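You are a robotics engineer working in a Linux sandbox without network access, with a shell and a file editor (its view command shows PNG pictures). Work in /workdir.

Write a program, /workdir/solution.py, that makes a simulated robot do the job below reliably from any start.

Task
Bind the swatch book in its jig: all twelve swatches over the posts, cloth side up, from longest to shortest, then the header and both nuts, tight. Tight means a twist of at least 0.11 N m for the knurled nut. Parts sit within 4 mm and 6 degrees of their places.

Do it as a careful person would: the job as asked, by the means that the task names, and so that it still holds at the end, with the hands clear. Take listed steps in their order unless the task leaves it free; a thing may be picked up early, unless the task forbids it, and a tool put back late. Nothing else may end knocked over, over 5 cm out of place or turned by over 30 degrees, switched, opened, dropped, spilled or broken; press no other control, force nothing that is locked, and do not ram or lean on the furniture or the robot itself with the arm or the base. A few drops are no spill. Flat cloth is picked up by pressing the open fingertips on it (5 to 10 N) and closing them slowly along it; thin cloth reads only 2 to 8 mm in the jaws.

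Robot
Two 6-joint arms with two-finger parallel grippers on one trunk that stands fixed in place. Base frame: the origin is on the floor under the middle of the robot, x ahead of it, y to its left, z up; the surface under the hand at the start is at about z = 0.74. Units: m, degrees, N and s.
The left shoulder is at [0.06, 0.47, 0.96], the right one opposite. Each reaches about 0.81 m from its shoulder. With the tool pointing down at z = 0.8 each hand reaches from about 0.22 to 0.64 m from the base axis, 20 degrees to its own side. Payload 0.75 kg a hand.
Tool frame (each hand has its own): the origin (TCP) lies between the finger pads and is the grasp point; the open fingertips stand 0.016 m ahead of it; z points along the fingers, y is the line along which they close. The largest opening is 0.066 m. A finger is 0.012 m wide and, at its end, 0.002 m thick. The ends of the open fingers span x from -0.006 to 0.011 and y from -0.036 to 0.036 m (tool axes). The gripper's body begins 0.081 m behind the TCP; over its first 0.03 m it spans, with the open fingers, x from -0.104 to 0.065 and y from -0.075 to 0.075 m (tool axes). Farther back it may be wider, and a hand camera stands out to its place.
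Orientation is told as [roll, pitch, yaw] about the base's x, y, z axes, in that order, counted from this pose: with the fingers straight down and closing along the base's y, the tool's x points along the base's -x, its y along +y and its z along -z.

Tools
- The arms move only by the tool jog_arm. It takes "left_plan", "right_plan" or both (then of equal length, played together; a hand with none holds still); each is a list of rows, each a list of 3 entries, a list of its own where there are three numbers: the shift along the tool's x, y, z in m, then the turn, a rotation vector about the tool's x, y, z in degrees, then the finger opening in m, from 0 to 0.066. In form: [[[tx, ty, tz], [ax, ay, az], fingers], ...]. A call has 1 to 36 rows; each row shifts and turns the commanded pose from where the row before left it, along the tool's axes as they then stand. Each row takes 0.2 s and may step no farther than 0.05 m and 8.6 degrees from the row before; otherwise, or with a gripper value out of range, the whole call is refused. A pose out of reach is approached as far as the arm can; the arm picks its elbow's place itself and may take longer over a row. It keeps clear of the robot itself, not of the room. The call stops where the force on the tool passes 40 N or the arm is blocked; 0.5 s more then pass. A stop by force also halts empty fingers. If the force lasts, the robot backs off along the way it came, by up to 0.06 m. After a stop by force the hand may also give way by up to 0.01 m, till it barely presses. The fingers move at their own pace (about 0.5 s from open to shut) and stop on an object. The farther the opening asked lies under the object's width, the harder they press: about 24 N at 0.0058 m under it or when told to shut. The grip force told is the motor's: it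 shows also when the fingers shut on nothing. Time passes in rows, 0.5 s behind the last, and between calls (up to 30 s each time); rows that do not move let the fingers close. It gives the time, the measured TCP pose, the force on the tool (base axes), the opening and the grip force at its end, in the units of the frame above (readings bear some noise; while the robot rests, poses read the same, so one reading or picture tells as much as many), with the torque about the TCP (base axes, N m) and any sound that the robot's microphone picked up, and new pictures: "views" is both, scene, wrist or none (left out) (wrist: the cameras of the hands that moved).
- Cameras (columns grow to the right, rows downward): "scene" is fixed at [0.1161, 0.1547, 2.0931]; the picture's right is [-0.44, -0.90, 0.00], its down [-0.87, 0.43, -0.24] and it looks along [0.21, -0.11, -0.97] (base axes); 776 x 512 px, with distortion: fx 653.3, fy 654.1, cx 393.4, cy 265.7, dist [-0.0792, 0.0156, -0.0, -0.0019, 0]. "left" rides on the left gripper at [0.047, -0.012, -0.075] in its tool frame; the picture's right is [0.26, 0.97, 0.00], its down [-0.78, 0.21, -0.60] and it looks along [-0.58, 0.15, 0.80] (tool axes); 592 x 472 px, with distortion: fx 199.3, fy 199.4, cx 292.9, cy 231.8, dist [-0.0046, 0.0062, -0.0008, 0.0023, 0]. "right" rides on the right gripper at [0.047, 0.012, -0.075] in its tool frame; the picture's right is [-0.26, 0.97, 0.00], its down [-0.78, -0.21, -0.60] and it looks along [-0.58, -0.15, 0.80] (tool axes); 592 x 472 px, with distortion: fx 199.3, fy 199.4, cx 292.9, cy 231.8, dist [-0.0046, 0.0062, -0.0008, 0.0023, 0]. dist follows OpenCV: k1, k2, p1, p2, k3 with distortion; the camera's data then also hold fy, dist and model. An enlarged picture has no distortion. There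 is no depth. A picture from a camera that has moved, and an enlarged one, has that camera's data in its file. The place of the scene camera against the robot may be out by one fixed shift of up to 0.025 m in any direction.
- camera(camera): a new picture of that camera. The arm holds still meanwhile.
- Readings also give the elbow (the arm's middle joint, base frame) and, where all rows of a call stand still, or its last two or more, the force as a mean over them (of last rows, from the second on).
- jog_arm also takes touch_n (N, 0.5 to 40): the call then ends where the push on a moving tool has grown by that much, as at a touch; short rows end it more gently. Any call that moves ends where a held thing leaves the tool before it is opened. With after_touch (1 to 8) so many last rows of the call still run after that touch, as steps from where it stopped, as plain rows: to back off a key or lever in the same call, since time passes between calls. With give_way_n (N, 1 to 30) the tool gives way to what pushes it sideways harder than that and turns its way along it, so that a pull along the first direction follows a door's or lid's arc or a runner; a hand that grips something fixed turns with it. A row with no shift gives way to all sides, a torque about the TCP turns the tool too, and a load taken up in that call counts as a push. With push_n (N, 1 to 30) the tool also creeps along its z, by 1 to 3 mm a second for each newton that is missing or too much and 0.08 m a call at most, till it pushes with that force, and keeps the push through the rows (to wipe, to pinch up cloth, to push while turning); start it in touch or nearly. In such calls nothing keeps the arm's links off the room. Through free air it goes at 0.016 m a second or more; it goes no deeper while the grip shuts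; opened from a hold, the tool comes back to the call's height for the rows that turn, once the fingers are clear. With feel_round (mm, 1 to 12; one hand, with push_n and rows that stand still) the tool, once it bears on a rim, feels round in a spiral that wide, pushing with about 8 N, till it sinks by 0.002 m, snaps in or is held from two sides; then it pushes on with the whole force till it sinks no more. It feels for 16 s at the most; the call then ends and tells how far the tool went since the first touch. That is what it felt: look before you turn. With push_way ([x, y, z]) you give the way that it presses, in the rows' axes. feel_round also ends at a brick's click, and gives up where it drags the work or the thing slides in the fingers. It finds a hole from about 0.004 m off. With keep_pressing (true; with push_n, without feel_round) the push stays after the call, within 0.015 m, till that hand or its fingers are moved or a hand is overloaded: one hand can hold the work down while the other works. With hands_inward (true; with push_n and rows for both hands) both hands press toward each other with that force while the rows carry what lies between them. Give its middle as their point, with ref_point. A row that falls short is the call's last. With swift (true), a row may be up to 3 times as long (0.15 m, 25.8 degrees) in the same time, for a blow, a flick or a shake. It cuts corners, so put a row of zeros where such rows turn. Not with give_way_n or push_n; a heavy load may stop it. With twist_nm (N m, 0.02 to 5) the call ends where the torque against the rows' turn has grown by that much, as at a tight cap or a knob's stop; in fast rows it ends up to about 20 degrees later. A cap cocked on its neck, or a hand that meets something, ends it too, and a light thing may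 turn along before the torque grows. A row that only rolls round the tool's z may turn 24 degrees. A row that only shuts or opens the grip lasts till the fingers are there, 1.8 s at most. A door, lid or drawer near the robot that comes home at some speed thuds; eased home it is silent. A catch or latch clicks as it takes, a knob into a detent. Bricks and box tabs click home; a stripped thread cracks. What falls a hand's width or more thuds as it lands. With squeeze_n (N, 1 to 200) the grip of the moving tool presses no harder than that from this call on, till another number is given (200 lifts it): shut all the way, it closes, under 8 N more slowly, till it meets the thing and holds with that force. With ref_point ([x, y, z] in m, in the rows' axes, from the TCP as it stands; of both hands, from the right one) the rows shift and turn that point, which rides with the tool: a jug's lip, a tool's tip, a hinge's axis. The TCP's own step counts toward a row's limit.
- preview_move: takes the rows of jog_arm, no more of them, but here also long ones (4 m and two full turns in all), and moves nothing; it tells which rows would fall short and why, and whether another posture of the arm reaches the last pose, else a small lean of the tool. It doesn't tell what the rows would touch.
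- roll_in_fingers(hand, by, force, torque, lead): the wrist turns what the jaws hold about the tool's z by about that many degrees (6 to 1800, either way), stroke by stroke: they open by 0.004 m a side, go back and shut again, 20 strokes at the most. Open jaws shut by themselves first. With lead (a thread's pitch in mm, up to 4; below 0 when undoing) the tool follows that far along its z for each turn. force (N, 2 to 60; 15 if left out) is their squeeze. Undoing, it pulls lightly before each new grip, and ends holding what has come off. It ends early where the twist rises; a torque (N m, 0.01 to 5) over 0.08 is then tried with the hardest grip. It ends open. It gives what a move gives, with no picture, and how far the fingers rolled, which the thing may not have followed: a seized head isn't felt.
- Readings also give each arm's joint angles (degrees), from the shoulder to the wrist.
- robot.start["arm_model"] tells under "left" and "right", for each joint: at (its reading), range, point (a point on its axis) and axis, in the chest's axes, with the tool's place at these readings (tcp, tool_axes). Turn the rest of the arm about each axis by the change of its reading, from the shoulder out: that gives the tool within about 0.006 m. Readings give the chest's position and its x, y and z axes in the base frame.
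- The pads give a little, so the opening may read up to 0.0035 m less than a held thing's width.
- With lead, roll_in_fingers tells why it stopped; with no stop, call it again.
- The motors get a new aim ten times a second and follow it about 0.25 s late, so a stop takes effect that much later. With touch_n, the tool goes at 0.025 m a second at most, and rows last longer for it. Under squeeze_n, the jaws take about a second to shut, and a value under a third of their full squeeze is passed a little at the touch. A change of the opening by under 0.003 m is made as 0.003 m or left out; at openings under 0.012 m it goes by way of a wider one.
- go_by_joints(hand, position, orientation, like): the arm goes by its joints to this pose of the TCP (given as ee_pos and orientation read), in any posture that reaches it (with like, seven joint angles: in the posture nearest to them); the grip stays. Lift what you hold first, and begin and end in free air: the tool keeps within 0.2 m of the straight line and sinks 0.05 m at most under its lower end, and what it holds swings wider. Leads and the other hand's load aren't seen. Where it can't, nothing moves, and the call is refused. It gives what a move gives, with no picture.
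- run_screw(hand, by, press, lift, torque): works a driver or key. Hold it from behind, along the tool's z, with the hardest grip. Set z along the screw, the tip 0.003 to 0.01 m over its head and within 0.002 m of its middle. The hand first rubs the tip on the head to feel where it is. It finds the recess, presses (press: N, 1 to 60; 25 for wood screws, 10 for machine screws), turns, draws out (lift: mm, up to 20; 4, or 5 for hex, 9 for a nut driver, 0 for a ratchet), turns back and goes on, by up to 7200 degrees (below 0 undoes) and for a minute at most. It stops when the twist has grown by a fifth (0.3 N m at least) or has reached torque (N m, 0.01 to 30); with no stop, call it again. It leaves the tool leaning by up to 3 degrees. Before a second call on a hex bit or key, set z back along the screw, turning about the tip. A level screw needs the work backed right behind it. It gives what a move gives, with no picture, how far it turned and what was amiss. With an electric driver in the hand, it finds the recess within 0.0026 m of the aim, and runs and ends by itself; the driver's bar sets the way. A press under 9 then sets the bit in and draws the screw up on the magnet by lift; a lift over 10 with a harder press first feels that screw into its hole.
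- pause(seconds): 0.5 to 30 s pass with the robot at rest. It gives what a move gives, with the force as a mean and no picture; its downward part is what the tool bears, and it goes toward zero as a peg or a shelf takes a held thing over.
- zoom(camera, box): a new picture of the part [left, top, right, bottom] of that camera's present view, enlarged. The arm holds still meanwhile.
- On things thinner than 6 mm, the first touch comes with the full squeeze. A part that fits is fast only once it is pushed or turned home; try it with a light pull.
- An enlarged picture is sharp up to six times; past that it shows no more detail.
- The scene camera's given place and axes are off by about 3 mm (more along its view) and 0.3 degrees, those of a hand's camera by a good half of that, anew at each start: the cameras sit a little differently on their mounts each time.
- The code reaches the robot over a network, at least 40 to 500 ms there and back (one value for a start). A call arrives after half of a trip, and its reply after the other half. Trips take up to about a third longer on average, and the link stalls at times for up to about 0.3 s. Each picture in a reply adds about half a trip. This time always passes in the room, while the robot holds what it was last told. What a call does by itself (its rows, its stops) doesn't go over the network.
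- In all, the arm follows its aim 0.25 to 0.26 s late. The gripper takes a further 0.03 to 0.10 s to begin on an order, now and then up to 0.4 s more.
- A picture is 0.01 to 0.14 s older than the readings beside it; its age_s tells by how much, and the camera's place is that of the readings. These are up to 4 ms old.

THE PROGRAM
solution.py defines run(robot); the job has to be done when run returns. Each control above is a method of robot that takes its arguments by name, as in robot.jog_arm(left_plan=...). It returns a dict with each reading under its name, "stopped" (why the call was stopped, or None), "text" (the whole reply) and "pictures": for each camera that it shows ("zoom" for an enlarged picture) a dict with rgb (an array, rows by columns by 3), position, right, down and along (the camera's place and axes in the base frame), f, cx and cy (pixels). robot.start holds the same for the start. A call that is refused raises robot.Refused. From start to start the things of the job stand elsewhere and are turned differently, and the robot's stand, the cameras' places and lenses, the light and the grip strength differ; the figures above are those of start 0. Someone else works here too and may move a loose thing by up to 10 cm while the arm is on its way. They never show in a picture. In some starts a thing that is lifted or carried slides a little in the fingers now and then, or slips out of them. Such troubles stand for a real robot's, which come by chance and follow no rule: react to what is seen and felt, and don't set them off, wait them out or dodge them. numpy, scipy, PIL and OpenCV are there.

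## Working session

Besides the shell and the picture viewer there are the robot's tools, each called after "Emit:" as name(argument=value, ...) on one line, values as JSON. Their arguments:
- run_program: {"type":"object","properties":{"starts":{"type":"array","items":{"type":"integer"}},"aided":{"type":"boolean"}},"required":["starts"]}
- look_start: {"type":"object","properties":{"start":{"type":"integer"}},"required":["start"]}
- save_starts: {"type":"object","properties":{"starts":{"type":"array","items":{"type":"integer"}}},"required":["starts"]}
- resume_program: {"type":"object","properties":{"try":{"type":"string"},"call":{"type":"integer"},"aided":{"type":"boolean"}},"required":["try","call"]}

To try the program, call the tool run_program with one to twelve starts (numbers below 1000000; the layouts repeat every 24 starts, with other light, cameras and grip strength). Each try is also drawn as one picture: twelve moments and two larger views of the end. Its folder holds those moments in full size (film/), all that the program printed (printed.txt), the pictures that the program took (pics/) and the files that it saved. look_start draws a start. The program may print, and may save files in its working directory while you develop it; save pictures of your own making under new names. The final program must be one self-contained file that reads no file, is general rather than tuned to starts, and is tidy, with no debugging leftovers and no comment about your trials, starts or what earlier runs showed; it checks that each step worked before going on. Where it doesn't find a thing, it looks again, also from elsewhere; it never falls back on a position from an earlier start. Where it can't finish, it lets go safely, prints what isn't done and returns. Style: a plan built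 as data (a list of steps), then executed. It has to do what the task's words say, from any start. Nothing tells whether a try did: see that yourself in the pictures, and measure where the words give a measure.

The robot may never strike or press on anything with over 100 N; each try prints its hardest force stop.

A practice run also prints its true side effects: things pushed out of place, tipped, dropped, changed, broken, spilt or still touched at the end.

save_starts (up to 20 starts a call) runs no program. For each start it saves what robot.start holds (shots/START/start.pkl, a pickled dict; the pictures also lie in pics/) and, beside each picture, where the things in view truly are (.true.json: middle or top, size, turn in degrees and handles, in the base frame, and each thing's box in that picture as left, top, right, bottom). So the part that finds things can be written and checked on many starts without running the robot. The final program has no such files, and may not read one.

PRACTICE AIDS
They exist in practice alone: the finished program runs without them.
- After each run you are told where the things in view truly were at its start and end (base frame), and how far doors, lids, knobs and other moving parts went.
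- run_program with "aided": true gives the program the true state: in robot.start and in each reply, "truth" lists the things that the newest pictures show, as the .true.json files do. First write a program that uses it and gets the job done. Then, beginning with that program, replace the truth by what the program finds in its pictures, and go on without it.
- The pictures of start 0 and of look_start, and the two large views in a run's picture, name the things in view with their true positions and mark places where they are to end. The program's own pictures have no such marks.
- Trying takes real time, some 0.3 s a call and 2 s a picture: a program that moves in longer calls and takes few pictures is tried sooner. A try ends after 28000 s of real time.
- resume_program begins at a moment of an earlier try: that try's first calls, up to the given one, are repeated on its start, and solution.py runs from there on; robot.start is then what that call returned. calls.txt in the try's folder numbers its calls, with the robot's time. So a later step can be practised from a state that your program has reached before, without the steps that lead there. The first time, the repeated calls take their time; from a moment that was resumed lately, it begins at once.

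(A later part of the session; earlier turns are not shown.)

Emit:
run_program(starts=[225,226,233,238,239,237,250,249,216,217,218,219])

```text
start 225: the program ran to its end; ended at 1646 s after 982 calls; force stops 0; side effects: none; picture: runs/041_start225/film.png
truly, at the start (base frame, m): black swatch middle [0.471, -0.07, 0.756], turned -78.0 degrees; brown swatch middle [0.419, 0.395, 0.756], turned -85.0 degrees; red swatch middle [0.489, -0.157, 0.756], turned -78.0 degrees; orange swatch middle [0.427, 0.308, 0.756], turned -85.0 degrees; yellow swatch middle [0.507, -0.243, 0.756], turned -78.0 degrees; green swatch middle [0.434, 0.22, 0.756], turned -85.0 degrees; teal swatch middle [0.661, -0.122, 0.756], turned -78.0 degrees; blue swatch middle [0.601, 0.322, 0.756], turned -85.0 degrees; purple swatch middle [0.643, -0.035, 0.756], turned -78.0 degrees; pink swatch middle [0.678, -0.208, 0.756], turned -78.0 degrees; beige swatch middle [0.594, 0.41, 0.756], turned -85.0 degrees; white swatch middle [0.609, 0.235, 0.756], turned -85.0 degrees; book header middle [0.343, 0.13, 0.745], turned 117.0 degrees; knurled nut middle [0.685, 0.161, 0.748], turned 55.0 degrees; knurled nut middle [0.638, 0.074, 0.748], turned -107.0 degrees; swatch book back middle [0.502, 0.07, 0.791], turned -90.0 degrees
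truly, at the end (base frame, m): black swatch middle [0.505, 0.07, 0.757], turned -90.0 degrees; brown swatch middle [0.51, 0.07, 0.762], turned -90.0 degrees; red swatch middle [0.514, 0.071, 0.767], turned -90.0 degrees; orange swatch middle [0.519, 0.071, 0.772], turned -90.0 degrees; yellow swatch middle [0.524, 0.071, 0.777], turned -90.0 degrees; green swatch middle [0.53, 0.071, 0.782], turned -91.0 degrees; teal swatch middle [0.534, 0.071, 0.787], turned -91.0 degrees; blue swatch middle [0.539, 0.071, 0.792], turned -91.0 degrees; purple swatch middle [0.544, 0.07, 0.797], turned -91.0 degrees; pink swatch middle [0.549, 0.071, 0.802], turned -91.0 degrees; beige swatch middle [0.554, 0.071, 0.807], turned -91.0 degrees; white swatch middle [0.559, 0.071, 0.812], turned -90.0 degrees; book header middle [0.569, 0.071, 0.819], turned -91.0 degrees; knurled nut middle [0.579, 0.09, 0.832], turned 59.0 degrees; knurled nut middle [0.579, 0.05, 0.832], turned -110.0 degrees
The book is bound.
calls 982 time 1642.0

start 226: the program ran to its end; ended at 2202 s after 1426 calls; force stops 0; side effects: none; picture: runs/041_start226/film.png
truly, at the start (base frame, m): black swatch middle [0.407, -0.072, 0.756], turned -80.0 degrees; brown swatch middle [0.402, 0.383, 0.756], turned -76.0 degrees; red swatch middle [0.422, -0.158, 0.756], turned -80.0 degrees; orange swatch middle [0.422, 0.297, 0.756], turned -76.0 degrees; yellow swatch middle [0.437, -0.245, 0.756], turned -80.0 degrees; green swatch middle [0.443, 0.212, 0.756], turned -76.0 degrees; teal swatch middle [0.595, -0.129, 0.756], turned -80.0 degrees; blue swatch middle [0.592, 0.338, 0.756], turned -76.0 degrees; purple swatch middle [0.58, -0.042, 0.756], turned -80.0 degrees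; pink swatch middle [0.61, -0.215, 0.756], turned -80.0 degrees; beige swatch middle [0.572, 0.424, 0.756], turned -76.0 degrees; white swatch middle [0.613, 0.253, 0.756], turned -76.0 degrees; book header middle [0.36, 0.113, 0.745], turned -110.0 degrees; knurled nut middle [0.625, 0.085, 0.748], turned 139.0 degrees; knurled nut middle [0.724, -0.189, 0.748], turned -106.0 degrees; swatch book back middle [0.502, 0.07, 0.791], turned -90.0 degrees
truly, at the end (base frame, m): black swatch middle [0.503, 0.07, 0.757], turned -91.0 degrees; brown swatch middle [0.509, 0.071, 0.762], turned -91.0 degrees; red swatch middle [0.513, 0.07, 0.767], turned -90.0 degrees; orange swatch middle [0.518, 0.071, 0.772], turned -91.0 degrees; yellow swatch middle [0.523, 0.07, 0.777], turned -90.0 degrees; green swatch middle [0.528, 0.07, 0.782], turned -90.0 degrees; teal swatch middle [0.533, 0.07, 0.787], turned -90.0 degrees; blue swatch middle [0.538, 0.069, 0.792], turned -90.0 degrees; purple swatch middle [0.543, 0.069, 0.797], turned -90.0 degrees; pink swatch middle [0.548, 0.07, 0.802], turned -90.0 degrees; beige swatch middle [0.554, 0.07, 0.807], turned -91.0 degrees; white swatch middle [0.558, 0.07, 0.812], turned -91.0 degrees; book header middle [0.568, 0.07, 0.819], turned -92.0 degrees; knurled nut middle [0.625, 0.085, 0.748], turned 139.0 degrees; knurled nut middle [0.578, 0.089, 0.832], turned 63.0 degrees
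Trouble with the step 'clear the ground round the jig': the left nut is not where it was
Trouble with the step 'put swatch 8 over the posts': swatch 8 sits too far askew in the fingers
Trouble with the step 'screw the left nut down': no hand can bring the left nut to the posts
Trouble with the step 'screw the right nut down': the right nut is not where it was
Trouble with the step 'screw the right nut down': the right nut is not where it was
Trouble with the step 'screw the right nut down': the right nut is not where it was
Trouble with the step 'screw the right nut down': no hand can bring the right nut to the posts
Trouble with the step 'screw the right nut down': no hand can bring the right nut to the posts
Trouble with the step 'tighten the right nut': no hand can bring the right nut to the posts
Trouble with the step 'tighten the right nut': no hand can bring the right nut to the posts
Trouble with the step 'tighten the right nut': no hand can bring the right nut to the posts
Trouble with the step 'tighten the right nut': no hand can bring the right nut to the posts
Trouble with the step 'tighten the right nut': no hand can bring the right nut to the posts
Trouble with the step 'retighten the right nut': no hand can bring the right nut to the posts
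Trouble with the step 'retighten the right nut': no hand can bring the right nut to the posts
Trouble with the step 'retighten the right nut': no hand can bring the right nut to the posts
Trouble with the step 'retighten the right nut': no hand can bring the right nut to the posts
Trouble with the step 'retighten the right nut': no hand can bring the right nut to the posts
Not done: screw the right nut down; tighten the right nut; retighten the right nut
calls 1426 time 2194.6

start 233: the program ran to its end; ended at 1674 s after 979 calls; force stops 0; side effects: none; picture: runs/041_start233/film.png
truly, at the start (base frame, m): black swatch middle [0.424, -0.063, 0.756], turned -72.0 degrees; brown swatch middle [0.401, 0.441, 0.756], turned -77.0 degrees; red swatch middle [0.451, -0.147, 0.756], turned -72.0 degrees; orange swatch middle [0.422, 0.355, 0.756], turned -77.0 degrees; yellow swatch middle [0.479, -0.231, 0.756], turned -72.0 degrees; green swatch middle [0.442, 0.269, 0.756], turned -77.0 degrees; teal swatch middle [0.617, -0.092, 0.756], turned -72.0 degrees; blue swatch middle [0.592, 0.395, 0.756], turned -77.0 degrees; purple swatch middle [0.59, -0.009, 0.756], turned -72.0 degrees; pink swatch middle [0.645, -0.176, 0.756], turned -72.0 degrees; beige swatch middle [0.572, 0.481, 0.756], turned -77.0 degrees; white swatch middle [0.612, 0.309, 0.756], turned -77.0 degrees; book header middle [0.657, 0.172, 0.745], turned -110.0 degrees; knurled nut middle [0.679, 0.091, 0.748], turned 4.0 degrees; knurled nut middle [0.58, 0.198, 0.748], turned -42.0 degrees; scrap tray middle [0.438, 0.845, 0.755], turned -90.0 degrees
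truly, at the end (base frame, m): black swatch middle [0.504, 0.122, 0.757], turned -92.0 degrees; brown swatch middle [0.508, 0.122, 0.762], turned -92.0 degrees; red swatch middle [0.514, 0.122, 0.767], turned -92.0 degrees; orange swatch middle [0.519, 0.121, 0.772], turned -91.0 degrees; yellow swatch middle [0.524, 0.122, 0.777], turned -92.0 degrees; green swatch middle [0.529, 0.122, 0.782], turned -92.0 degrees; teal swatch middle [0.534, 0.122, 0.787], turned -92.0 degrees; blue swatch middle [0.539, 0.121, 0.792], turned -92.0 degrees; purple swatch middle [0.544, 0.12, 0.797], turned -92.0 degrees; pink swatch middle [0.549, 0.121, 0.802], turned -93.0 degrees; beige swatch middle [0.554, 0.121, 0.807], turned -93.0 degrees; white swatch middle [0.559, 0.121, 0.812], turned -93.0 degrees; book header middle [0.568, 0.12, 0.819], turned -91.0 degrees; knurled nut middle [0.577, 0.099, 0.832], turned 83.0 degrees; knurled nut middle [0.578, 0.139, 0.832], turned -32.0 degrees
The book is bound.
calls 979 time 1670.0

start 238: the program ran to its end; ended at 1737 s after 1008 calls; force stops 0; side effects: none; picture: runs/041_start238/film.png
truly, at the start (base frame, m): black swatch middle [0.397, -0.08, 0.756], turned -87.0 degrees; brown swatch middle [0.462, 0.4, 0.756], turned -96.0 degrees; red swatch middle [0.402, -0.168, 0.756], turned -87.0 degrees; orange swatch middle [0.454, 0.313, 0.756], turned -96.0 degrees; yellow swatch middle [0.407, -0.256, 0.756], turned -87.0 degrees; green swatch middle [0.445, 0.225, 0.756], turned -96.0 degrees; teal swatch middle [0.577, -0.158, 0.756], turned -87.0 degrees; blue swatch middle [0.628, 0.295, 0.756], turned -96.0 degrees; purple swatch middle [0.572, -0.071, 0.756], turned -87.0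 degrees; pink swatch middle [0.581, -0.246, 0.756], turned -87.0 degrees; beige swatch middle [0.636, 0.383, 0.756], turned -96.0 degrees; white swatch middle [0.619, 0.208, 0.756], turned -96.0 degrees; book header middle [0.355, 0.125, 0.745], turned 124.0 degrees; knurled nut middle [0.716, -0.214, 0.748], turned 81.0 degrees; knurled nut middle [0.653, 0.107, 0.748], turned 50.0 degrees; swatch book back middle [0.502, 0.07, 0.791], turned -90.0 degrees
truly, at the end (base frame, m): black swatch middle [0.503, 0.071, 0.757], turned -90.0 degrees; brown swatch middle [0.508, 0.072, 0.762], turned -90.0 degrees; red swatch middle [0.513, 0.071, 0.767], turned -90.0 degrees; orange swatch middle [0.518, 0.071, 0.772], turned -90.0 degrees; yellow swatch middle [0.522, 0.073, 0.777], turned -91.0 degrees; green swatch middle [0.528, 0.072, 0.782], turned -91.0 degrees; teal swatch middle [0.534, 0.071, 0.787], turned -90.0 degrees; blue swatch middle [0.538, 0.071, 0.792], turned -90.0 degrees; purple swatch middle [0.543, 0.071, 0.797], turned -90.0 degrees; pink swatch middle [0.548, 0.071, 0.802], turned -90.0 degrees; beige swatch middle [0.553, 0.072, 0.807], turned -91.0 degrees; white swatch middle [0.558, 0.072, 0.812], turned -92.0 degrees; book header middle [0.568, 0.072, 0.819], turned -91.0 degrees; knurled nut middle [0.577, 0.051, 0.832], turned -172.0 degrees; knurled nut middle [0.577, 0.091, 0.832], turned 109.0 degrees
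The book is bound.
calls 1008 time 1733.2

start 239: the program ran to its end; ended at 1652 s after 1010 calls; force stops 0; side effects: none; picture: runs/041_start239/film.png
truly, at the start (base frame, m): black swatch middle [0.431, -0.021, 0.756], turned -88.0 degrees; brown swatch middle [0.412, 0.453, 0.756], turned -93.0 degrees; red swatch middle [0.434, -0.109, 0.756], turned -88.0 degrees; orange swatch middle [0.408, 0.366, 0.756], turned -93.0 degrees; yellow swatch middle [0.437, -0.197, 0.756], turned -88.0 degrees; green swatch middle [0.403, 0.278, 0.756], turned -93.0 degrees; teal swatch middle [0.609, -0.104, 0.756], turned -88.0 degrees; blue swatch middle [0.583, 0.357, 0.756], turned -93.0 degrees; purple swatch middle [0.606, -0.016, 0.756], turned -88.0 degrees; pink swatch middle [0.611, -0.191, 0.756], turned -88.0 degrees; beige swatch middle [0.587, 0.445, 0.756], turned -93.0 degrees; white swatch middle [0.578, 0.269, 0.756], turned -93.0 degrees; book header middle [0.358, 0.148, 0.745], turned 76.0 degrees; knurled nut middle [0.559, 0.519, 0.748], turned 137.0 degrees; knurled nut middle [0.632, 0.049, 0.748], turned -135.0 degrees; swatch book back middle [0.502, 0.12, 0.791], turned -90.0 degrees
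truly, at the end (base frame, m): black swatch middle [0.504, 0.121, 0.757], turned -90.0 degrees; brown swatch middle [0.51, 0.121, 0.762], turned -90.0 degrees; red swatch middle [0.514, 0.12, 0.767], turned -90.0 degrees; orange swatch middle [0.52, 0.12, 0.772], turned -90.0 degrees; yellow swatch middle [0.524, 0.121, 0.777], turned -90.0 degrees; green swatch middle [0.529, 0.12, 0.782], turned -90.0 degrees; teal swatch middle [0.535, 0.12, 0.787], turned -90.0 degrees; blue swatch middle [0.539, 0.121, 0.792], turned -90.0 degrees; purple swatch middle [0.544, 0.121, 0.797], turned -90.0 degrees; pink swatch middle [0.549, 0.121, 0.802], turned -90.0 degrees; beige swatch middle [0.555, 0.121, 0.807], turned -90.0 degrees; white swatch middle [0.559, 0.122, 0.812], turned -92.0 degrees; book header middle [0.569, 0.121, 0.819], turned -91.0 degrees; knurled nut middle [0.578, 0.14, 0.832], turned 110.0 degrees; knurled nut middle [0.578, 0.1, 0.832], turned 143.0 degrees
The book is bound.
calls 1010 time 1648.9

start 237: the program ran to its end; ended at 1746 s after 1019 calls; force stops 0; side effects: none; picture: runs/041_start237/film.png
truly, at the start (base frame, m): black swatch middle [0.367, -0.049, 0.756], turned -95.0 degrees; brown swatch middle [0.374, 0.401, 0.756], turned -88.0 degrees; red swatch middle [0.36, -0.136, 0.756], turned -95.0 degrees; orange swatch middle [0.377, 0.313, 0.756], turned -88.0 degrees; yellow swatch middle [0.352, -0.224, 0.756], turned -95.0 degrees; green swatch middle [0.379, 0.225, 0.756], turned -88.0 degrees; teal swatch middle [0.534, -0.151, 0.756], turned -95.0 degrees; blue swatch middle [0.552, 0.318, 0.756], turned -88.0 degrees; purple swatch middle [0.541, -0.063, 0.756], turned -95.0 degrees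; pink swatch middle [0.527, -0.238, 0.756], turned -95.0 degrees; beige swatch middle [0.549, 0.406, 0.756], turned -88.0 degrees; white swatch middle [0.554, 0.23, 0.756], turned -88.0 degrees; book header middle [0.294, 0.031, 0.745], turned 174.0 degrees; knurled nut middle [0.577, 0.101, 0.748], turned 164.0 degrees; knurled nut middle [0.664, -0.144, 0.748], turned -20.0 degrees; ribbed board middle [0.447, -0.144, 0.747], turned -95.0 degrees
truly, at the end (base frame, m): black swatch middle [0.453, 0.073, 0.757], turned -91.0 degrees; brown swatch middle [0.458, 0.071, 0.762], turned -91.0 degrees; red swatch middle [0.463, 0.072, 0.767], turned -91.0 degrees; orange swatch middle [0.468, 0.071, 0.772], turned -91.0 degrees; yellow swatch middle [0.473, 0.071, 0.777], turned -90.0 degrees; green swatch middle [0.479, 0.072, 0.782], turned -91.0 degrees; teal swatch middle [0.484, 0.072, 0.787], turned -91.0 degrees; blue swatch middle [0.489, 0.072, 0.792], turned -91.0 degrees; purple swatch middle [0.493, 0.072, 0.797], turned -91.0 degrees; pink swatch middle [0.498, 0.072, 0.802], turned -91.0 degrees; beige swatch middle [0.503, 0.072, 0.807], turned -91.0 degrees; white swatch middle [0.508, 0.072, 0.812], turned -91.0 degrees; book header middle [0.518, 0.071, 0.819], turned -92.0 degrees; knurled nut middle [0.527, 0.09, 0.832], turned 130.0 degrees; knurled nut middle [0.527, 0.05, 0.832], turned -93.0 degrees
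Trouble with the step 'screw the right nut down': the right nut is not where it was
The book is bound.
calls 1019 time 1741.9

start 250: the program ran to its end; ended at 2523 s after 1659 calls; force stops 2, the hardest at 48 N; side effects: none; picture: runs/041_start250/film.png
truly, at the start (base frame, m): black swatch middle [0.407, -0.072, 0.756], turned -80.0 degrees; brown swatch middle [0.402, 0.383, 0.756], turned -76.0 degrees; red swatch middle [0.422, -0.158, 0.756], turned -80.0 degrees; orange swatch middle [0.422, 0.297, 0.756], turned -76.0 degrees; yellow swatch middle [0.437, -0.245, 0.756], turned -80.0 degrees; green swatch middle [0.443, 0.212, 0.756], turned -76.0 degrees; teal swatch middle [0.595, -0.129, 0.756], turned -80.0 degrees; blue swatch middle [0.592, 0.338, 0.756], turned -76.0 degrees; purple swatch middle [0.58, -0.042, 0.756], turned -80.0 degrees; pink swatch middle [0.61, -0.215, 0.756], turned -80.0 degrees; beige swatch middle [0.572, 0.424, 0.756], turned -76.0 degrees; white swatch middle [0.613, 0.253, 0.756], turned -76.0 degrees; book header middle [0.36, 0.113, 0.745], turned -110.0 degrees; knurled nut middle [0.625, 0.085, 0.748], turned 139.0 degrees; knurled nut middle [0.724, -0.189, 0.748], turned -106.0 degrees; ribbed board middle [0.509, -0.143, 0.747], turned -80.0 degrees
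truly, at the end (base frame, m): black swatch middle [0.504, 0.07, 0.757], turned -90.0 degrees; brown swatch middle [0.509, 0.073, 0.762], turned -93.0 degrees; red swatch middle [0.514, 0.072, 0.767], turned -92.0 degrees; orange swatch middle [0.52, 0.07, 0.772], turned -91.0 degrees; yellow swatch middle [0.525, 0.07, 0.777], turned -91.0 degrees; green swatch middle [0.53, 0.071, 0.782], turned -91.0 degrees; teal swatch middle [0.535, 0.069, 0.787], turned -91.0 degrees; blue swatch middle [0.539, 0.069, 0.792], turned -90.0 degrees; purple swatch middle [0.544, 0.07, 0.797], turned -91.0 degrees; pink swatch middle [0.549, 0.07, 0.802], turned -90.0 degrees; beige swatch middle [0.554, 0.07, 0.807], turned -92.0 degrees; white swatch middle [0.559, 0.069, 0.812], turned -93.0 degrees; book header middle [0.569, 0.069, 0.819], turned -93.0 degrees; knurled nut middle [0.71, 0.08, 0.748], turned 32.0 degrees; knurled nut middle [0.578, 0.049, 0.832], turned -18.0 degrees
Trouble with the step 'clear the ground round the jig': stopped in row 9 (left hand): the held thing left the tool; the commanded pose is now the measured one
Trouble with the step 'put the header over the posts': stopped in row 1 (left hand): the force on the tool passed its limit at 40 N (the readings are from after the stop); the commanded pose is now the measured one
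Trouble with the step 'screw the left nut down': the left nut is not to be seen in the fingers
Trouble with the step 'screw the left nut down': the left nut is not to be seen in the fingers
Trouble with the step 'screw the left nut down': stopped in row 4 (left hand): the held thing left the tool; the commanded pose is now the measured one
Trouble with the step 'screw the left nut down': the left nut did not go onto its post
Trouble with the step 'screw the left nut down': the left nut is not in the fingers
Trouble with the step 'tighten the left nut': the left nut is not to be seen in the fingers
Trouble with the step 'tighten the left nut': the left nut did not go onto its post
Trouble with the step 'tighten the left nut': the left nut did not go onto its post
Trouble with the step 'tighten the left nut': the left nut did not go onto its post
Trouble with the step 'tighten the left nut': the left nut did not go onto its post
Trouble with the step 'retighten the left nut': the left nut did not go onto its post
Trouble with the step 'retighten the left nut': the left nut is not in the fingers
Trouble with the step 'retighten the left nut': the post for the left nut is not to be seen
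Trouble with the step 'retighten the left nut': the joints do not allow a move
Trouble with the step 'retighten the left nut': the left nut is not on its post
Not done: screw the left nut down; tighten the left nut; retighten the left nut
calls 1659 time 2520.8

start 249: the program ran to its end; ended at 1517 s after 1011 calls; force stops 0; side effects: none; picture: runs/041_start249/film.png
truly, at the start (base frame, m): black swatch middle [0.471, -0.07, 0.756], turned -78.0 degrees; brown swatch middle [0.419, 0.395, 0.756], turned -85.0 degrees; red swatch middle [0.489, -0.157, 0.756], turned -78.0 degrees; orange swatch middle [0.427, 0.308, 0.756], turned -85.0 degrees; yellow swatch middle [0.507, -0.243, 0.756], turned -78.0 degrees; green swatch middle [0.434, 0.22, 0.756], turned -85.0 degrees; teal swatch middle [0.661, -0.122, 0.756], turned -78.0 degrees; blue swatch middle [0.601, 0.322, 0.756], turned -85.0 degrees; purple swatch middle [0.643, -0.035, 0.756], turned -78.0 degrees; pink swatch middle [0.678, -0.208, 0.756], turned -78.0 degrees; beige swatch middle [0.594, 0.41, 0.756], turned -85.0 degrees; white swatch middle [0.609, 0.235, 0.756], turned -85.0 degrees; book header middle [0.343, 0.13, 0.745], turned 117.0 degrees; knurled nut middle [0.685, 0.161, 0.748], turned 55.0 degrees; knurled nut middle [0.638, 0.074, 0.748], turned -107.0 degrees; swatch book back middle [0.502, 0.07, 0.791], turned -90.0 degrees
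truly, at the end (base frame, m): black swatch middle [0.503, 0.072, 0.757], turned -91.0 degrees; brown swatch middle [0.509, 0.072, 0.762], turned -91.0 degrees; red swatch middle [0.514, 0.071, 0.767], turned -91.0 degrees; orange swatch middle [0.518, 0.071, 0.772], turned -91.0 degrees; yellow swatch middle [0.523, 0.071, 0.777], turned -91.0 degrees; green swatch middle [0.528, 0.071, 0.782], turned -91.0 degrees; teal swatch middle [0.534, 0.071, 0.787], turned -91.0 degrees; blue swatch middle [0.538, 0.071, 0.792], turned -91.0 degrees; purple swatch middle [0.543, 0.071, 0.797], turned -91.0 degrees; pink swatch middle [0.548, 0.071, 0.802], turned -90.0 degrees; beige swatch middle [0.554, 0.071, 0.807], turned -92.0 degrees; white swatch middle [0.559, 0.071, 0.812], turned -92.0 degrees; book header middle [0.568, 0.071, 0.819], turned -92.0 degrees; knurled nut middle [0.578, 0.09, 0.832], turned 65.0 degrees; knurled nut middle [0.577, 0.05, 0.832], turned -16.0 degrees
The book is bound.
calls 1011 time 1514.8

start 216: the program ran to its end; ended at 1638 s after 921 calls; force stops 0; side effects: none; picture: runs/041_start216/film.png
truly, at the start (base frame, m): black swatch middle [0.356, -0.136, 0.756], turned -88.0 degrees; brown swatch middle [0.369, 0.341, 0.756], turned -85.0 degrees; red swatch middle [0.359, -0.224, 0.756], turned -88.0 degrees; orange swatch middle [0.376, 0.253, 0.756], turned -85.0 degrees; yellow swatch middle [0.361, -0.312, 0.756], turned -88.0 degrees; green swatch middle [0.384, 0.166, 0.756], turned -85.0 degrees; teal swatch middle [0.534, -0.218, 0.756], turned -88.0 degrees; blue swatch middle [0.551, 0.269, 0.756], turned -85.0 degrees; purple swatch middle [0.531, -0.131, 0.756], turned -88.0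 degrees; pink swatch middle [0.536, -0.306, 0.756], turned -88.0 degrees; beige swatch middle [0.543, 0.357, 0.756], turned -85.0 degrees; white swatch middle [0.558, 0.181, 0.756], turned -85.0 degrees; book header middle [0.63, -0.1, 0.745], turned -56.0 degrees; knurled nut middle [0.633, 0.242, 0.748], turned -74.0 degrees; knurled nut middle [0.617, 0.023, 0.748], turned 77.0 degrees; ribbed board middle [0.446, -0.221, 0.747], turned -88.0 degrees
truly, at the end (base frame, m): black swatch middle [0.454, 0.024, 0.757], turned -92.0 degrees; brown swatch middle [0.459, 0.024, 0.762], turned -92.0 degrees; red swatch middle [0.464, 0.021, 0.767], turned -90.0 degrees; orange swatch middle [0.469, 0.023, 0.772], turned -92.0 degrees; yellow swatch middle [0.474, 0.022, 0.777], turned -92.0 degrees; green swatch middle [0.479, 0.023, 0.782], turned -92.0 degrees; teal swatch middle [0.484, 0.023, 0.787], turned -92.0 degrees; blue swatch middle [0.489, 0.023, 0.792], turned -92.0 degrees; purple swatch middle [0.495, 0.022, 0.797], turned -91.0 degrees; pink swatch middle [0.499, 0.022, 0.802], turned -91.0 degrees; beige swatch middle [0.504, 0.022, 0.807], turned -92.0 degrees; white swatch middle [0.509, 0.022, 0.812], turned -92.0 degrees; book header middle [0.519, 0.022, 0.819], turned -92.0 degrees; knurled nut middle [0.528, 0.041, 0.832], turned -89.0 degrees; knurled nut middle [0.528, 0.001, 0.832], turned 74.0 degrees
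The book is bound.
calls 921 time 1633.2

start 217: the program ran to its end; ended at 1439 s after 979 calls; force stops 0; side effects: none; picture: runs/041_start217/film.png
truly, at the start (base frame, m): black swatch middle [0.346, -0.02, 0.756], turned -90.0 degrees; brown swatch middle [0.363, 0.43, 0.756], turned -101.0 degrees; red swatch middle [0.347, -0.108, 0.756], turned -90.0 degrees; orange swatch middle [0.346, 0.343, 0.756], turned -101.0 degrees; yellow swatch middle [0.348, -0.196, 0.756], turned -90.0 degrees; green swatch middle [0.329, 0.257, 0.756], turned -101.0 degrees; teal swatch middle [0.522, -0.107, 0.756], turned -90.0 degrees; blue swatch middle [0.518, 0.31, 0.756], turned -101.0 degrees; purple swatch middle [0.521, -0.019, 0.756], turned -90.0 degrees; pink swatch middle [0.523, -0.195, 0.756], turned -90.0 degrees; beige swatch middle [0.535, 0.396, 0.756], turned -101.0 degrees; white swatch middle [0.501, 0.224, 0.756], turned -101.0 degrees; book header middle [0.242, 0.123, 0.745], turned -149.0 degrees; knurled nut middle [0.298, 0.056, 0.748], turned 30.0 degrees; knurled nut middle [0.623, 0.374, 0.748], turned -79.0 degrees; ribbed board middle [0.435, -0.107, 0.747], turned -90.0 degrees
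truly, at the end (base frame, m): black swatch middle [0.404, 0.12, 0.757], turned -90.0 degrees; brown swatch middle [0.41, 0.12, 0.762], turned -90.0 degrees; red swatch middle [0.414, 0.121, 0.767], turned -90.0 degrees; orange swatch middle [0.42, 0.12, 0.772], turned -90.0 degrees; yellow swatch middle [0.425, 0.12, 0.777], turned -89.0 degrees; green swatch middle [0.429, 0.121, 0.782], turned -90.0 degrees; teal swatch middle [0.435, 0.12, 0.787], turned -90.0 degrees; blue swatch middle [0.44, 0.12, 0.792], turned -90.0 degrees; purple swatch middle [0.444, 0.12, 0.797], turned -90.0 degrees; pink swatch middle [0.45, 0.12, 0.802], turned -90.0 degrees; beige swatch middle [0.454, 0.121, 0.807], turned -90.0 degrees; white swatch middle [0.459, 0.121, 0.812], turned -90.0 degrees; book header middle [0.469, 0.121, 0.819], turned -91.0 degrees; knurled nut middle [0.478, 0.101, 0.832], turned 95.0 degrees; knurled nut middle [0.479, 0.141, 0.832], turned -87.0 degrees; swatch book back middle [0.402, 0.121, 0.791], turned -90.0 degrees
The book is bound.
calls 979 time 1436.5

start 218: the program ran to its end; ended at 1524 s after 1009 calls; force stops 0; side effects: none; picture: runs/041_start218/film.png
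truly, at the start (base frame, m): black swatch middle [0.35, -0.115, 0.756], turned -92.0 degrees; brown swatch middle [0.362, 0.346, 0.756], turned -84.0 degrees; red swatch middle [0.347, -0.203, 0.756], turned -92.0 degrees; orange swatch middle [0.372, 0.259, 0.756], turned -84.0 degrees; yellow swatch middle [0.343, -0.291, 0.756], turned -92.0 degrees; green swatch middle [0.382, 0.171, 0.756], turned -84.0 degrees; teal swatch middle [0.522, -0.21, 0.756], turned -92.0 degrees; blue swatch middle [0.546, 0.278, 0.756], turned -84.0 degrees; purple swatch middle [0.525, -0.122, 0.756], turned -92.0 degrees; pink swatch middle [0.518, -0.298, 0.756], turned -92.0 degrees; beige swatch middle [0.536, 0.366, 0.756], turned -84.0 degrees; white swatch middle [0.556, 0.191, 0.756], turned -84.0 degrees; book header middle [0.314, 0.065, 0.745], turned -88.0 degrees; knurled nut middle [0.639, -0.028, 0.748], turned 80.0 degrees; knurled nut middle [0.645, 0.076, 0.748], turned 55.0 degrees; ribbed board middle [0.434, -0.206, 0.747], turned -92.0 degrees
truly, at the end (base frame, m): black swatch middle [0.454, 0.021, 0.757], turned -90.0 degrees; brown swatch middle [0.46, 0.021, 0.762], turned -90.0 degrees; red swatch middle [0.464, 0.021, 0.767], turned -90.0 degrees; orange swatch middle [0.47, 0.021, 0.772], turned -90.0 degrees; yellow swatch middle [0.475, 0.022, 0.777], turned -90.0 degrees; green swatch middle [0.48, 0.021, 0.782], turned -90.0 degrees; teal swatch middle [0.485, 0.021, 0.787], turned -90.0 degrees; blue swatch middle [0.49, 0.021, 0.792], turned -90.0 degrees; purple swatch middle [0.495, 0.021, 0.797], turned -90.0 degrees; pink swatch middle [0.5, 0.021, 0.802], turned -90.0 degrees; beige swatch middle [0.505, 0.021, 0.807], turned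 -90.0 degrees; white swatch middle [0.51, 0.021, 0.812], turned -91.0 degrees; book header middle [0.519, 0.022, 0.819], turned -91.0 degrees; knurled nut middle [0.529, 0.001, 0.832], turned 125.0 degrees; knurled nut middle [0.529, 0.041, 0.832], turned 36.0 degrees
Trouble with the step 'put swatch 10 over the posts': swatch 10 sits too far askew in the fingers
The book is bound.
calls 1009 time 1521.6

start 219: the program ran to its end; ended at 1419 s after 960 calls; force stops 0; side effects: none; picture: runs/041_start219/film.png
truly, at the start (base frame, m): black swatch middle [0.361, -0.117, 0.756], turned -69.0 degrees; brown swatch middle [0.38, 0.373, 0.756], turned -92.0 degrees; red swatch middle [0.392, -0.199, 0.756], turned -69.0 degrees; orange swatch middle [0.378, 0.285, 0.756], turned -92.0 degrees; yellow swatch middle [0.423, -0.281, 0.756], turned -69.0 degrees; green swatch middle [0.375, 0.197, 0.756], turned -92.0 degrees; teal swatch middle [0.556, -0.138, 0.756], turned -69.0 degrees; blue swatch middle [0.553, 0.28, 0.756], turned -92.0 degrees; purple swatch middle [0.525, -0.055, 0.756], turned -69.0 degrees; pink swatch middle [0.587, -0.22, 0.756], turned -69.0 degrees; beige swatch middle [0.555, 0.368, 0.756], turned -92.0 degrees; white swatch middle [0.55, 0.192, 0.756], turned -92.0 degrees; book header middle [0.292, 0.124, 0.745], turned -144.0 degrees; knurled nut middle [0.664, -0.113, 0.748], turned -67.0 degrees; knurled nut middle [0.614, 0.091, 0.748], turned -72.0 degrees; swatch book back middle [0.452, 0.07, 0.791], turned -90.0 degrees
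truly, at the end (base frame, m): black swatch middle [0.455, 0.071, 0.757], turned -91.0 degrees; brown swatch middle [0.46, 0.071, 0.762], turned -91.0 degrees; red swatch middle [0.465, 0.071, 0.767], turned -91.0 degrees; orange swatch middle [0.47, 0.07, 0.772], turned -91.0 degrees; yellow swatch middle [0.474, 0.071, 0.777], turned -91.0 degrees; green swatch middle [0.48, 0.071, 0.782], turned -91.0 degrees; teal swatch middle [0.485, 0.07, 0.787], turned -91.0 degrees; blue swatch middle [0.49, 0.07, 0.792], turned -91.0 degrees; purple swatch middle [0.495, 0.07, 0.797], turned -91.0 degrees; pink swatch middle [0.499, 0.07, 0.802], turned -91.0 degrees; beige swatch middle [0.505, 0.07, 0.807], turned -91.0 degrees; white swatch middle [0.51, 0.07, 0.812], turned -91.0 degrees; book header middle [0.519, 0.07, 0.819], turned -91.0 degrees; knurled nut middle [0.528, 0.049, 0.832], turned 44.0 degrees; knurled nut middle [0.529, 0.089, 0.832], turned -48.0 degrees
The book is bound.
calls 960 time 1416.7
```

```bash
cd /workdir; cat /tmp/mc.out; for s in 226 250; do echo "--- $s"; awk '/clear the ground/,/STEP put swatch 1 /' runs/041_start$s/notes.txt | cut -c1-190; done
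```

```text
038_start124 L4 n=21 posts [478.  108.8]
   
038_start125 L5 n=15 posts [541.2  19.7]
   
038_start126 L6 n=21 posts [525.5  80.1]
   
038_start127 L7 n=15 posts [533.1  18.3]
   
038_start128 L8 n=18 posts [531.9 -33.2]
   
038_start129 L9 n=17 posts [578.7  59.8]
   
038_start130 L10 n=23 posts [581.8  66.8]
   the right nut [ 727.6 -191.9] -> [ 803.6 -221.5] NONE
   the right nut [ 727.6 -191.9] -> [ 815.8 -168.9] NONE
038_start131 L11 n=21 posts [530.8 124.4]
   the right nut [645.  -70.9] -> [694.3 -15.6] NONE
   the right nut [645.  -70.9] -> [685.7 -15.6] NONE
   the right nut [645.  -70.9] -> [670.5 -20. ] NONE
038_start132 L12 n=27 posts [516.7  65.7]
   the left nut [601.1  -4.5] -> [610.6  36.3] NONE
   the right nut [ 675.8 -110.1] -> [ 749.  -131.5] NONE
   the right nut [ 675.8 -110.1] -> [ 707.7 -114.8] NONE
038_start133 L13 n=15 posts [529.6  22.9]
   
038_start134 L14 n=25 posts [532.2 -32.9]
   the left nut [669.  -72.2] -> [697.  -59.4] NONE
   the left nut [669.  -72.2] -> [659.5  -5.7] NONE
   the left nut [669.  -72.2] -> [630.4 -32.6] 13
038_start141 L21 n=21 posts [531.4  65.2]
   
039_start135 L15 n=17 posts [527.8 111. ]
   
039_start136 L16 n=15 posts [534.8  24.4]
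   
039_start137 L17 n=20 posts [576.9 130.2]
   
039_start138 L18 n=21 posts [479.4 -40. ]
   
039_start139 L19 n=18 posts [481.6  71.2]
   the header [252.4  21.8] -> [258.3 -24. ] 13
039_start140 L20 n=18 posts [532.4  16.1]
   
039_start142 L22 n=28 posts [582.4  66.2]
   the left nut [657.4 102.9] -> [685.1  63.6] NONE
   the left nut [657.4 102.9] -> [683.3  45. ] NONE
   the left nut [657.4 102.9] -> [725.2  53.8] NONE
039_start143 L23 n=15 posts [587.7 127.4]
   
039_start144 L0 n=15 posts [533.3  23. ]
   
039_start145 L1 n=18 posts [473.  117.5]
   
039_start146 L2 n=21 posts [537.2  20. ]
   the left nut [654.3  76.1] -> [635.9  14.9] 13
   the right nut [648.1 -28.6] -> [624.2   8.6] NONE
039_start147 L3 n=25 posts [528.   74.8]
   the left nut [613.7  93.6] -> [581.9  59.1] 18
   the right nut [ 662.4 -110.9] -> [ 743.3 -133.9] NONE
   the right nut [ 662.4 -110.9] -> [671.9 -54.3] NONE
   the right nut [ 662.4 -110.9] -> [701.8 -21.2] NONE
--- 226
54 t84 ==== STEP clear the ground round the jig 0
54 t84 == LEG the left nut left cost 14.1 lean 51 [623.6  78.2 756. ] yaw 0.0 tilt [-0.  0.] STOP [696. 300. 756.] yaw -60.0 tilt [0. 0.]
56 t100     fit the left nut 0.52 [-1.   0.6  0.3] [ 0.5  0.2 -0. ] [0.17 0.29] [1.   0.88]
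56 t100     fit the left nut 0.52 [-0.4 -0.3 -0.1] [0.  0.2 0. ] [0.21 0.5 ] [0.8 0.5]
56 t100     fit the left nut 0.52 [-1.8  1.5  0.7] [ 1.1  0.  -0. ] [0.17 0.29] [1.   0.88]
56 t100     fit the left nut 0.40 [-1.3 -1.3  0.7] [-0.7  0.1  0. ] [0.38 0.57] [0.33 0.44]
56 t100     fit the left nut 0.57 [-2.   2.5  0.7] [ 1.4 -0.1  0. ] [0.21 0.32] [1.   0.78]
56 t100     fit the left nut 0.54 [-0.7 -0.2 -0.3] [ 5.4  0.3 -0. ] [0.04 0.39] [1. 1.]
56 t100     fit the left nut 0.63 [-0.7 -1.8  1.1] [8.  0.3 0. ] [0.29 0.32] [1.   0.67]
56 t100     fit the left nut 0.58 [-0.2  3.6  0.3] [-18.9   0.   -0. ] [0.17 0.5 ] [0.   0.93]
56 t100     fit the left nut 0.70 [ 0.2  2.  -0.3] [-18.1   0.1   0. ] [0.42 0.36] [1.  0.4]
56 t100     fit the left nut 0.00 [ 1.1  0.2 -3.3] [12.   0.7  0. ] [0.29 0.21] [0. 0.]
56 t100     fit the left nut 0.27 [ 0.7 -3.6  3.5] [10.1  0.   0. ] [0.   0.39] [0.   0.55]
56 t100     fit the left nut 0.42 [ 0.1 -2.6 -0.4] [-12.9  -0.   -0. ] [0.5  0.36] [0.08 0.9 ]
56 t100     fit the left nut 0.31 [ -0.7  -2.8 -10. ] [ 0.8 -0.1 -0. ] [0.   0.79] [0.   0.32]
56 t100     fit the left nut 0.35 [ 0.6  0.5 -0.5] [-10.5   1.6  -0. ] [0.5  0.46] [0.67 0.  ]
56 t100     fit the left nut 0.19 [-0.4  0.4 -2. ] [-11.9  -0.1  -0. ] [0.04 0.54] [1.  0.2]
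56 t100     fit the left nut 0.58 [ 0.3 -2.2 -0.4] [-6.2  0.9 -0. ] [0.  0.5] [0.   0.93]
56 t100     fit the left nut 0.36 [-0.8 -7.9 -6.1] [-3.2  0.4  0. ] [0.   0.75] [0.   0.38]
56 t100   refit the left nut False
58 t102     fit the left nut 0.00 [0. 0. 0.] [-0.  0.  0.] [0. 0.] [0. 0.]
58 t102     fit the left nut 0.00 [0. 0. 0.] [-0.  0.  0.] [0. 0.] [0. 0.]
58 t102     fit the left nut 0.00 [0. 0. 0.] [-0.  0.  0.] [0. 0.] [0. 0.]
58 t102     fit the left nut 0.00 [0. 0. 0.] [-0.  0.  0.] [0. 0.] [0. 0.]
58 t102     fit the left nut 0.00 [0. 0. 0.] [-0.  0.  0.] [0. 0.] [0. 0.]
58 t102     fit the left nut 0.00 [0. 0. 0.] [0. 0. 0.] [0. 0.] [0. 0.]
58 t102     fit the left nut 0.00 [ 0. -0.  0.] [-0. -0. -0.] [0. 0.] [0. 0.]
58 t102     fit the left nut 0.00 [0. 0. 0.] [0. 0. 0.] [0. 0.] [0. 0.]
58 t102     fit the left nut 0.00 [0. 0. 0.] [ 0. -0. -0.] [0. 0.] [0. 0.]
58 t102     fit the left nut 0.00 [0. 0. 0.] [-0. -0.  0.] [0. 0.] [0. 0.]
58 t102     fit the left nut 0.00 [ 0.  0. -0.] [-0.  0. -0.] [0. 0.] [0. 0.]
58 t102     fit the left nut 0.00 [ 0.  0. -0.] [0. 0. 0.] [0. 0.] [0. 0.]
58 t102     fit the left nut 0.00 [ 0. -0.  0.] [ 0. -0. -0.] [0. 0.] [0. 0.]
58 t102     fit the left nut 0.00 [0. 0. 0.] [ 0. -0.  0.] [0. 0.] [0. 0.]
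58 t102     fit the left nut 0.00 [0. 0. 0.] [-0.  0. -0.] [0. 0.] [0. 0.]
58 t102     fit the left nut 0.00 [ 0. -0. -0.] [ 0.  0. -0.] [0. 0.] [0. 0.]
58 t102     fit the left nut 0.00 [0. 0. 0.] [-0. -0.  0.] [0. 0.] [0. 0.]
58 t102   refit the left nut False
60 t105     fit the left nut 0.00 [-0.6  1.  -0.1] [-0.  0. -0.] [0.54 0.  ] [0. 0.]
60 t105     fit the left nut 0.00 [ 3.3  1.5 -5.4] [-0.1 -0.2 -0. ] [0.54 0.  ] [0. 0.]
60 t105     fit the left nut 0.00 [-4.6  0.4  5.3] [ 0.1  0.2 -0. ] [0.54 0.  ] [0. 0.]
60 t105     fit the left nut 0.00 [ 1.5  1.4 -3.6] [-0.4 -0.3  0. ] [0.54 0.  ] [0. 0.]
60 t105     fit the left nut 0.00 [-3.   0.4  3.9] [ 0.5  0.4 -0. ] [0.58 0.  ] [0. 0.]
60 t105     fit the left nut 0.58 [-0.4  1.8  1.1] [-4.   0.8  0. ] [0.   0.54] [0.   0.87]
60 t105     fit the left nut 0.00 [-2.  -2.4  0.2] [ 9.4 -3.7 -0. ] [1. 0.] [0. 0.]
60 t105     fit the left nut 0.67 [-0.1  0.1  0.8] [ 0.8  0.5 -0. ] [0.   0.64] [0.   0.83]
60 t105     fit the left nut 0.00 [-1.8  1.5  0.3] [-15.7  -3.6  -0. ] [1.   0.04] [0. 0.]
60 t105     fit the left nut 0.71 [-0.4 -1.1  1.5] [17.2  0.5  0. ] [0.   0.61] [0.   0.94]
60 t105     fit the left nut 0.00 [-0.3  0.6 -1.4] [-13.5   0.4   0. ] [0.62 0.25] [0. 0.]
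60 t105     fit the left nut 0.58 [-0.1  1.6  0.4] [-14.5   0.   -0. ] [0.   0.68] [0.   0.68]
60 t105     fit the left nut 0.36 [-0.4 -3.7 -0.7] [26.   0.4 -0. ] [0.25 0.36] [1.  0.1]
60 t105     fit the left nut 0.58 [-0.1 -0.5  2.1] [16.  -0.1 -0. ] [0.   0.61] [0.   0.76]
60 t105     fit the left nut 0.50 [ 0.2 -3.2 -2.2] [ 8.7 -0.3  0. ] [0.62 0.32] [0.53 0.44]
60 t105     fit the left nut 0.45 [ 0.2 -2.9 -2.6] [13.5 -0.3  0. ] [0.42 0.36] [0.7 0.2]
60 t105     fit the left nut 0.65 [ 0.3  2.7 -0.5] [-14.1  -0.6   0. ] [0.42 0.39] [1.   0.27]
60 t105   refit the left nut False
60 t105 !!!! Trouble('the left nut is not where it was')
70 t114   moved the left nut True [623.6  78.2 756. ] yaw 0.0 tilt [-0.  0.]
70 t114 ==== STEP clear the ground round the jig 1
70 t114 == LEG the left nut left cost 14.1 lean 51 [623.6  78.2 756. ] yaw 0.0 tilt [-0.  0.] STOP [696. 300. 756.] yaw -60.0 tilt [0. 0.]
72 t127     fit the left nut 0.58 [-2.8 -0.2 -0. ] [-0.2 -0.  -0. ] [0.04 0.5 ] [0.   0.93]
72 t127     fit the left nut 0.49 [ 7.5 -1.3  0. ] [-0. -0.  0.] [0.04 0.5 ] [0.   0.79]
72 t127     fit the left nut 0.00 [0.  0.7 0. ] [-0.2  0.  -0. ] [0.   0.25] [0. 0.]
72 t127     fit the left nut 0.29 [ 2.9 -0.9 -4.3] [-0.5  0.  -0. ] [0.33 0.5 ] [0.5  0.14]
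72 t127     fit the left nut 0.00 [ 0.   0.6 -0. ] [-0.1  0.  -0. ] [0.   0.25] [0. 0.]
72 t127     fit the left nut 0.19 [-0.3 -7.   6.1] [-9.2 -0.1 -0. ] [0.58 0.5 ] [0.29 0.07]
72 t127     fit the left nut 0.62 [ 3.4  0.6 -0.7] [-2.4 -0.7 -0. ] [0.   0.54] [0.   0.93]
72 t127     fit the left nut 0.36 [0.5 1.  0.3] [-16.8  -0.6   0. ] [0.29 0.29] [0.14 0.88]
72 t127     fit the left nut 0.49 [ 0.9  2.  -1.5] [-10.7  -0.1  -0. ] [0.33 0.29] [0.75 0.5 ]
72 t127     fit the left nut 0.20 [ 0.6 -0.2 -3.2] [-0.8  0.3  0. ] [0.25 0.36] [0.5 0.1]
72 t127     fit the left nut 0.30 [ 0.6  0.  -0. ] [2.  0.1 0. ] [0.17 0.32] [1.   0.22]
72 t127     fit the left nut 0.84 [ 2.9 -3.7 -0.3] [23.7 -0.7  0. ] [1.  0.5] [0.83 0.86]
72 t127     fit the left nut 0.74 [ 3.8 -2.5 -1.5] [19.  -1.3  0. ] [1.  0.5] [0.75 0.71]
72 t127     fit the left nut 0.46 [-0.5  1.8 -0.4] [-25.8   0.2   0. ] [0.62 0.5 ] [0.6  0.29]
72 t127     fit the left nut 0.92 [ 2.7  4.3 -0.7] [-34.9  -0.8  -0. ] [0.92 0.5 ] [0.95 0.86]
72 t127   refit the left nut [-0.1 -8.4 -5.3] [ 66.3 -71.9  65.1]
72 t127   end -0.03 [57. 59. 61.] [59. 61. 63.] False
72 t127 ==== STEP put swatch 1 over the posts 0
--- 250
54 t80 ==== STEP clear the ground round the jig 0
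54 t80 == LEG the left nut left cost 17.3 lean 48 [628.9  91.7 756. ] yaw 0.0 tilt [ 0. -0.] STOP [696. 320. 756.] yaw -60.0 tilt [0. 0.]
56 t94     fit the left nut 0.71 [-1.2 -0.6  0.4] [-0.2  0.2  0. ] [0.62 0.61] [1.   0.41]
56 t94     fit the left nut 0.72 [ 5.8 -0.3 -4.4] [ 0.1  1.1 -0. ] [0.58 0.57] [1.   0.44]
56 t94     fit the left nut 0.72 [-9.1 -0.8  6. ] [-0.4 -0.6 -0. ] [0.67 0.61] [1.   0.41]
56 t94     fit the left nut 0.60 [-0.5  1.3 -0.1] [ 0.3  0.6 -0. ] [0.5 0.5] [0.42 0.79]
56 t94     fit the left nut 0.50 [ 6.2 -1.4 -3.4] [0.1 0.3 0. ] [0.71 0.64] [0.35 0.67]
56 t94   refit the left nut [-4.1 -0.4  2.6] [ 0.1  1.1 -0. ]
58 t96     fit the left nut 0.76 [ 2.8 -0.4 -2.7] [-0.3  0.1 -0. ] [0.42 0.46] [1.   0.54]
58 t96     fit the left nut 0.65 [ 5.2  0.7 -3.3] [0.5 1.4 0. ] [0.38 0.39] [1.   0.36]
58 t96     fit the left nut 0.92 [-8.8 -0.3  1.7] [-0.8 -0.6  0. ] [0.42 0.46] [1.   0.85]
58 t96   refit the left nut [ 8.7 -1.1 -5.3] [-0.8 -0.6  0. ]
59 t97   down 0.0 [ 0.4 -1.5  0.6] {}
60 t99   grip 15.6 22.0 [ 1.4 -2.   0.8]
62 t101     fit the left nut 1.00 [-4.5  0.2  3.4] [ 0.1 -0.8  0. ] [0.75 0.68] [1. 1.]
62 t101   inspect [-4.5  0.2  3.4] [ 0.1 -0.8  0. ] at [629.3  88.6 854.7] yaw -9.8 tilt [-0.6  0.5] depth 7.3
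63 t104 SOUND ['heard: thud']
63 t104 !!!! Stopped('stopped in row 9 (left hand): the held thing left the tool; the commanded pose is now the measured one')
75 t114   moved the left nut True [244.  102.8 756. ] yaw 0.0 tilt [0. 0.]
75 t114 ==== STEP clear the ground round the jig 1
75 t114 ==== STEP put swatch 1 over the posts 0
```

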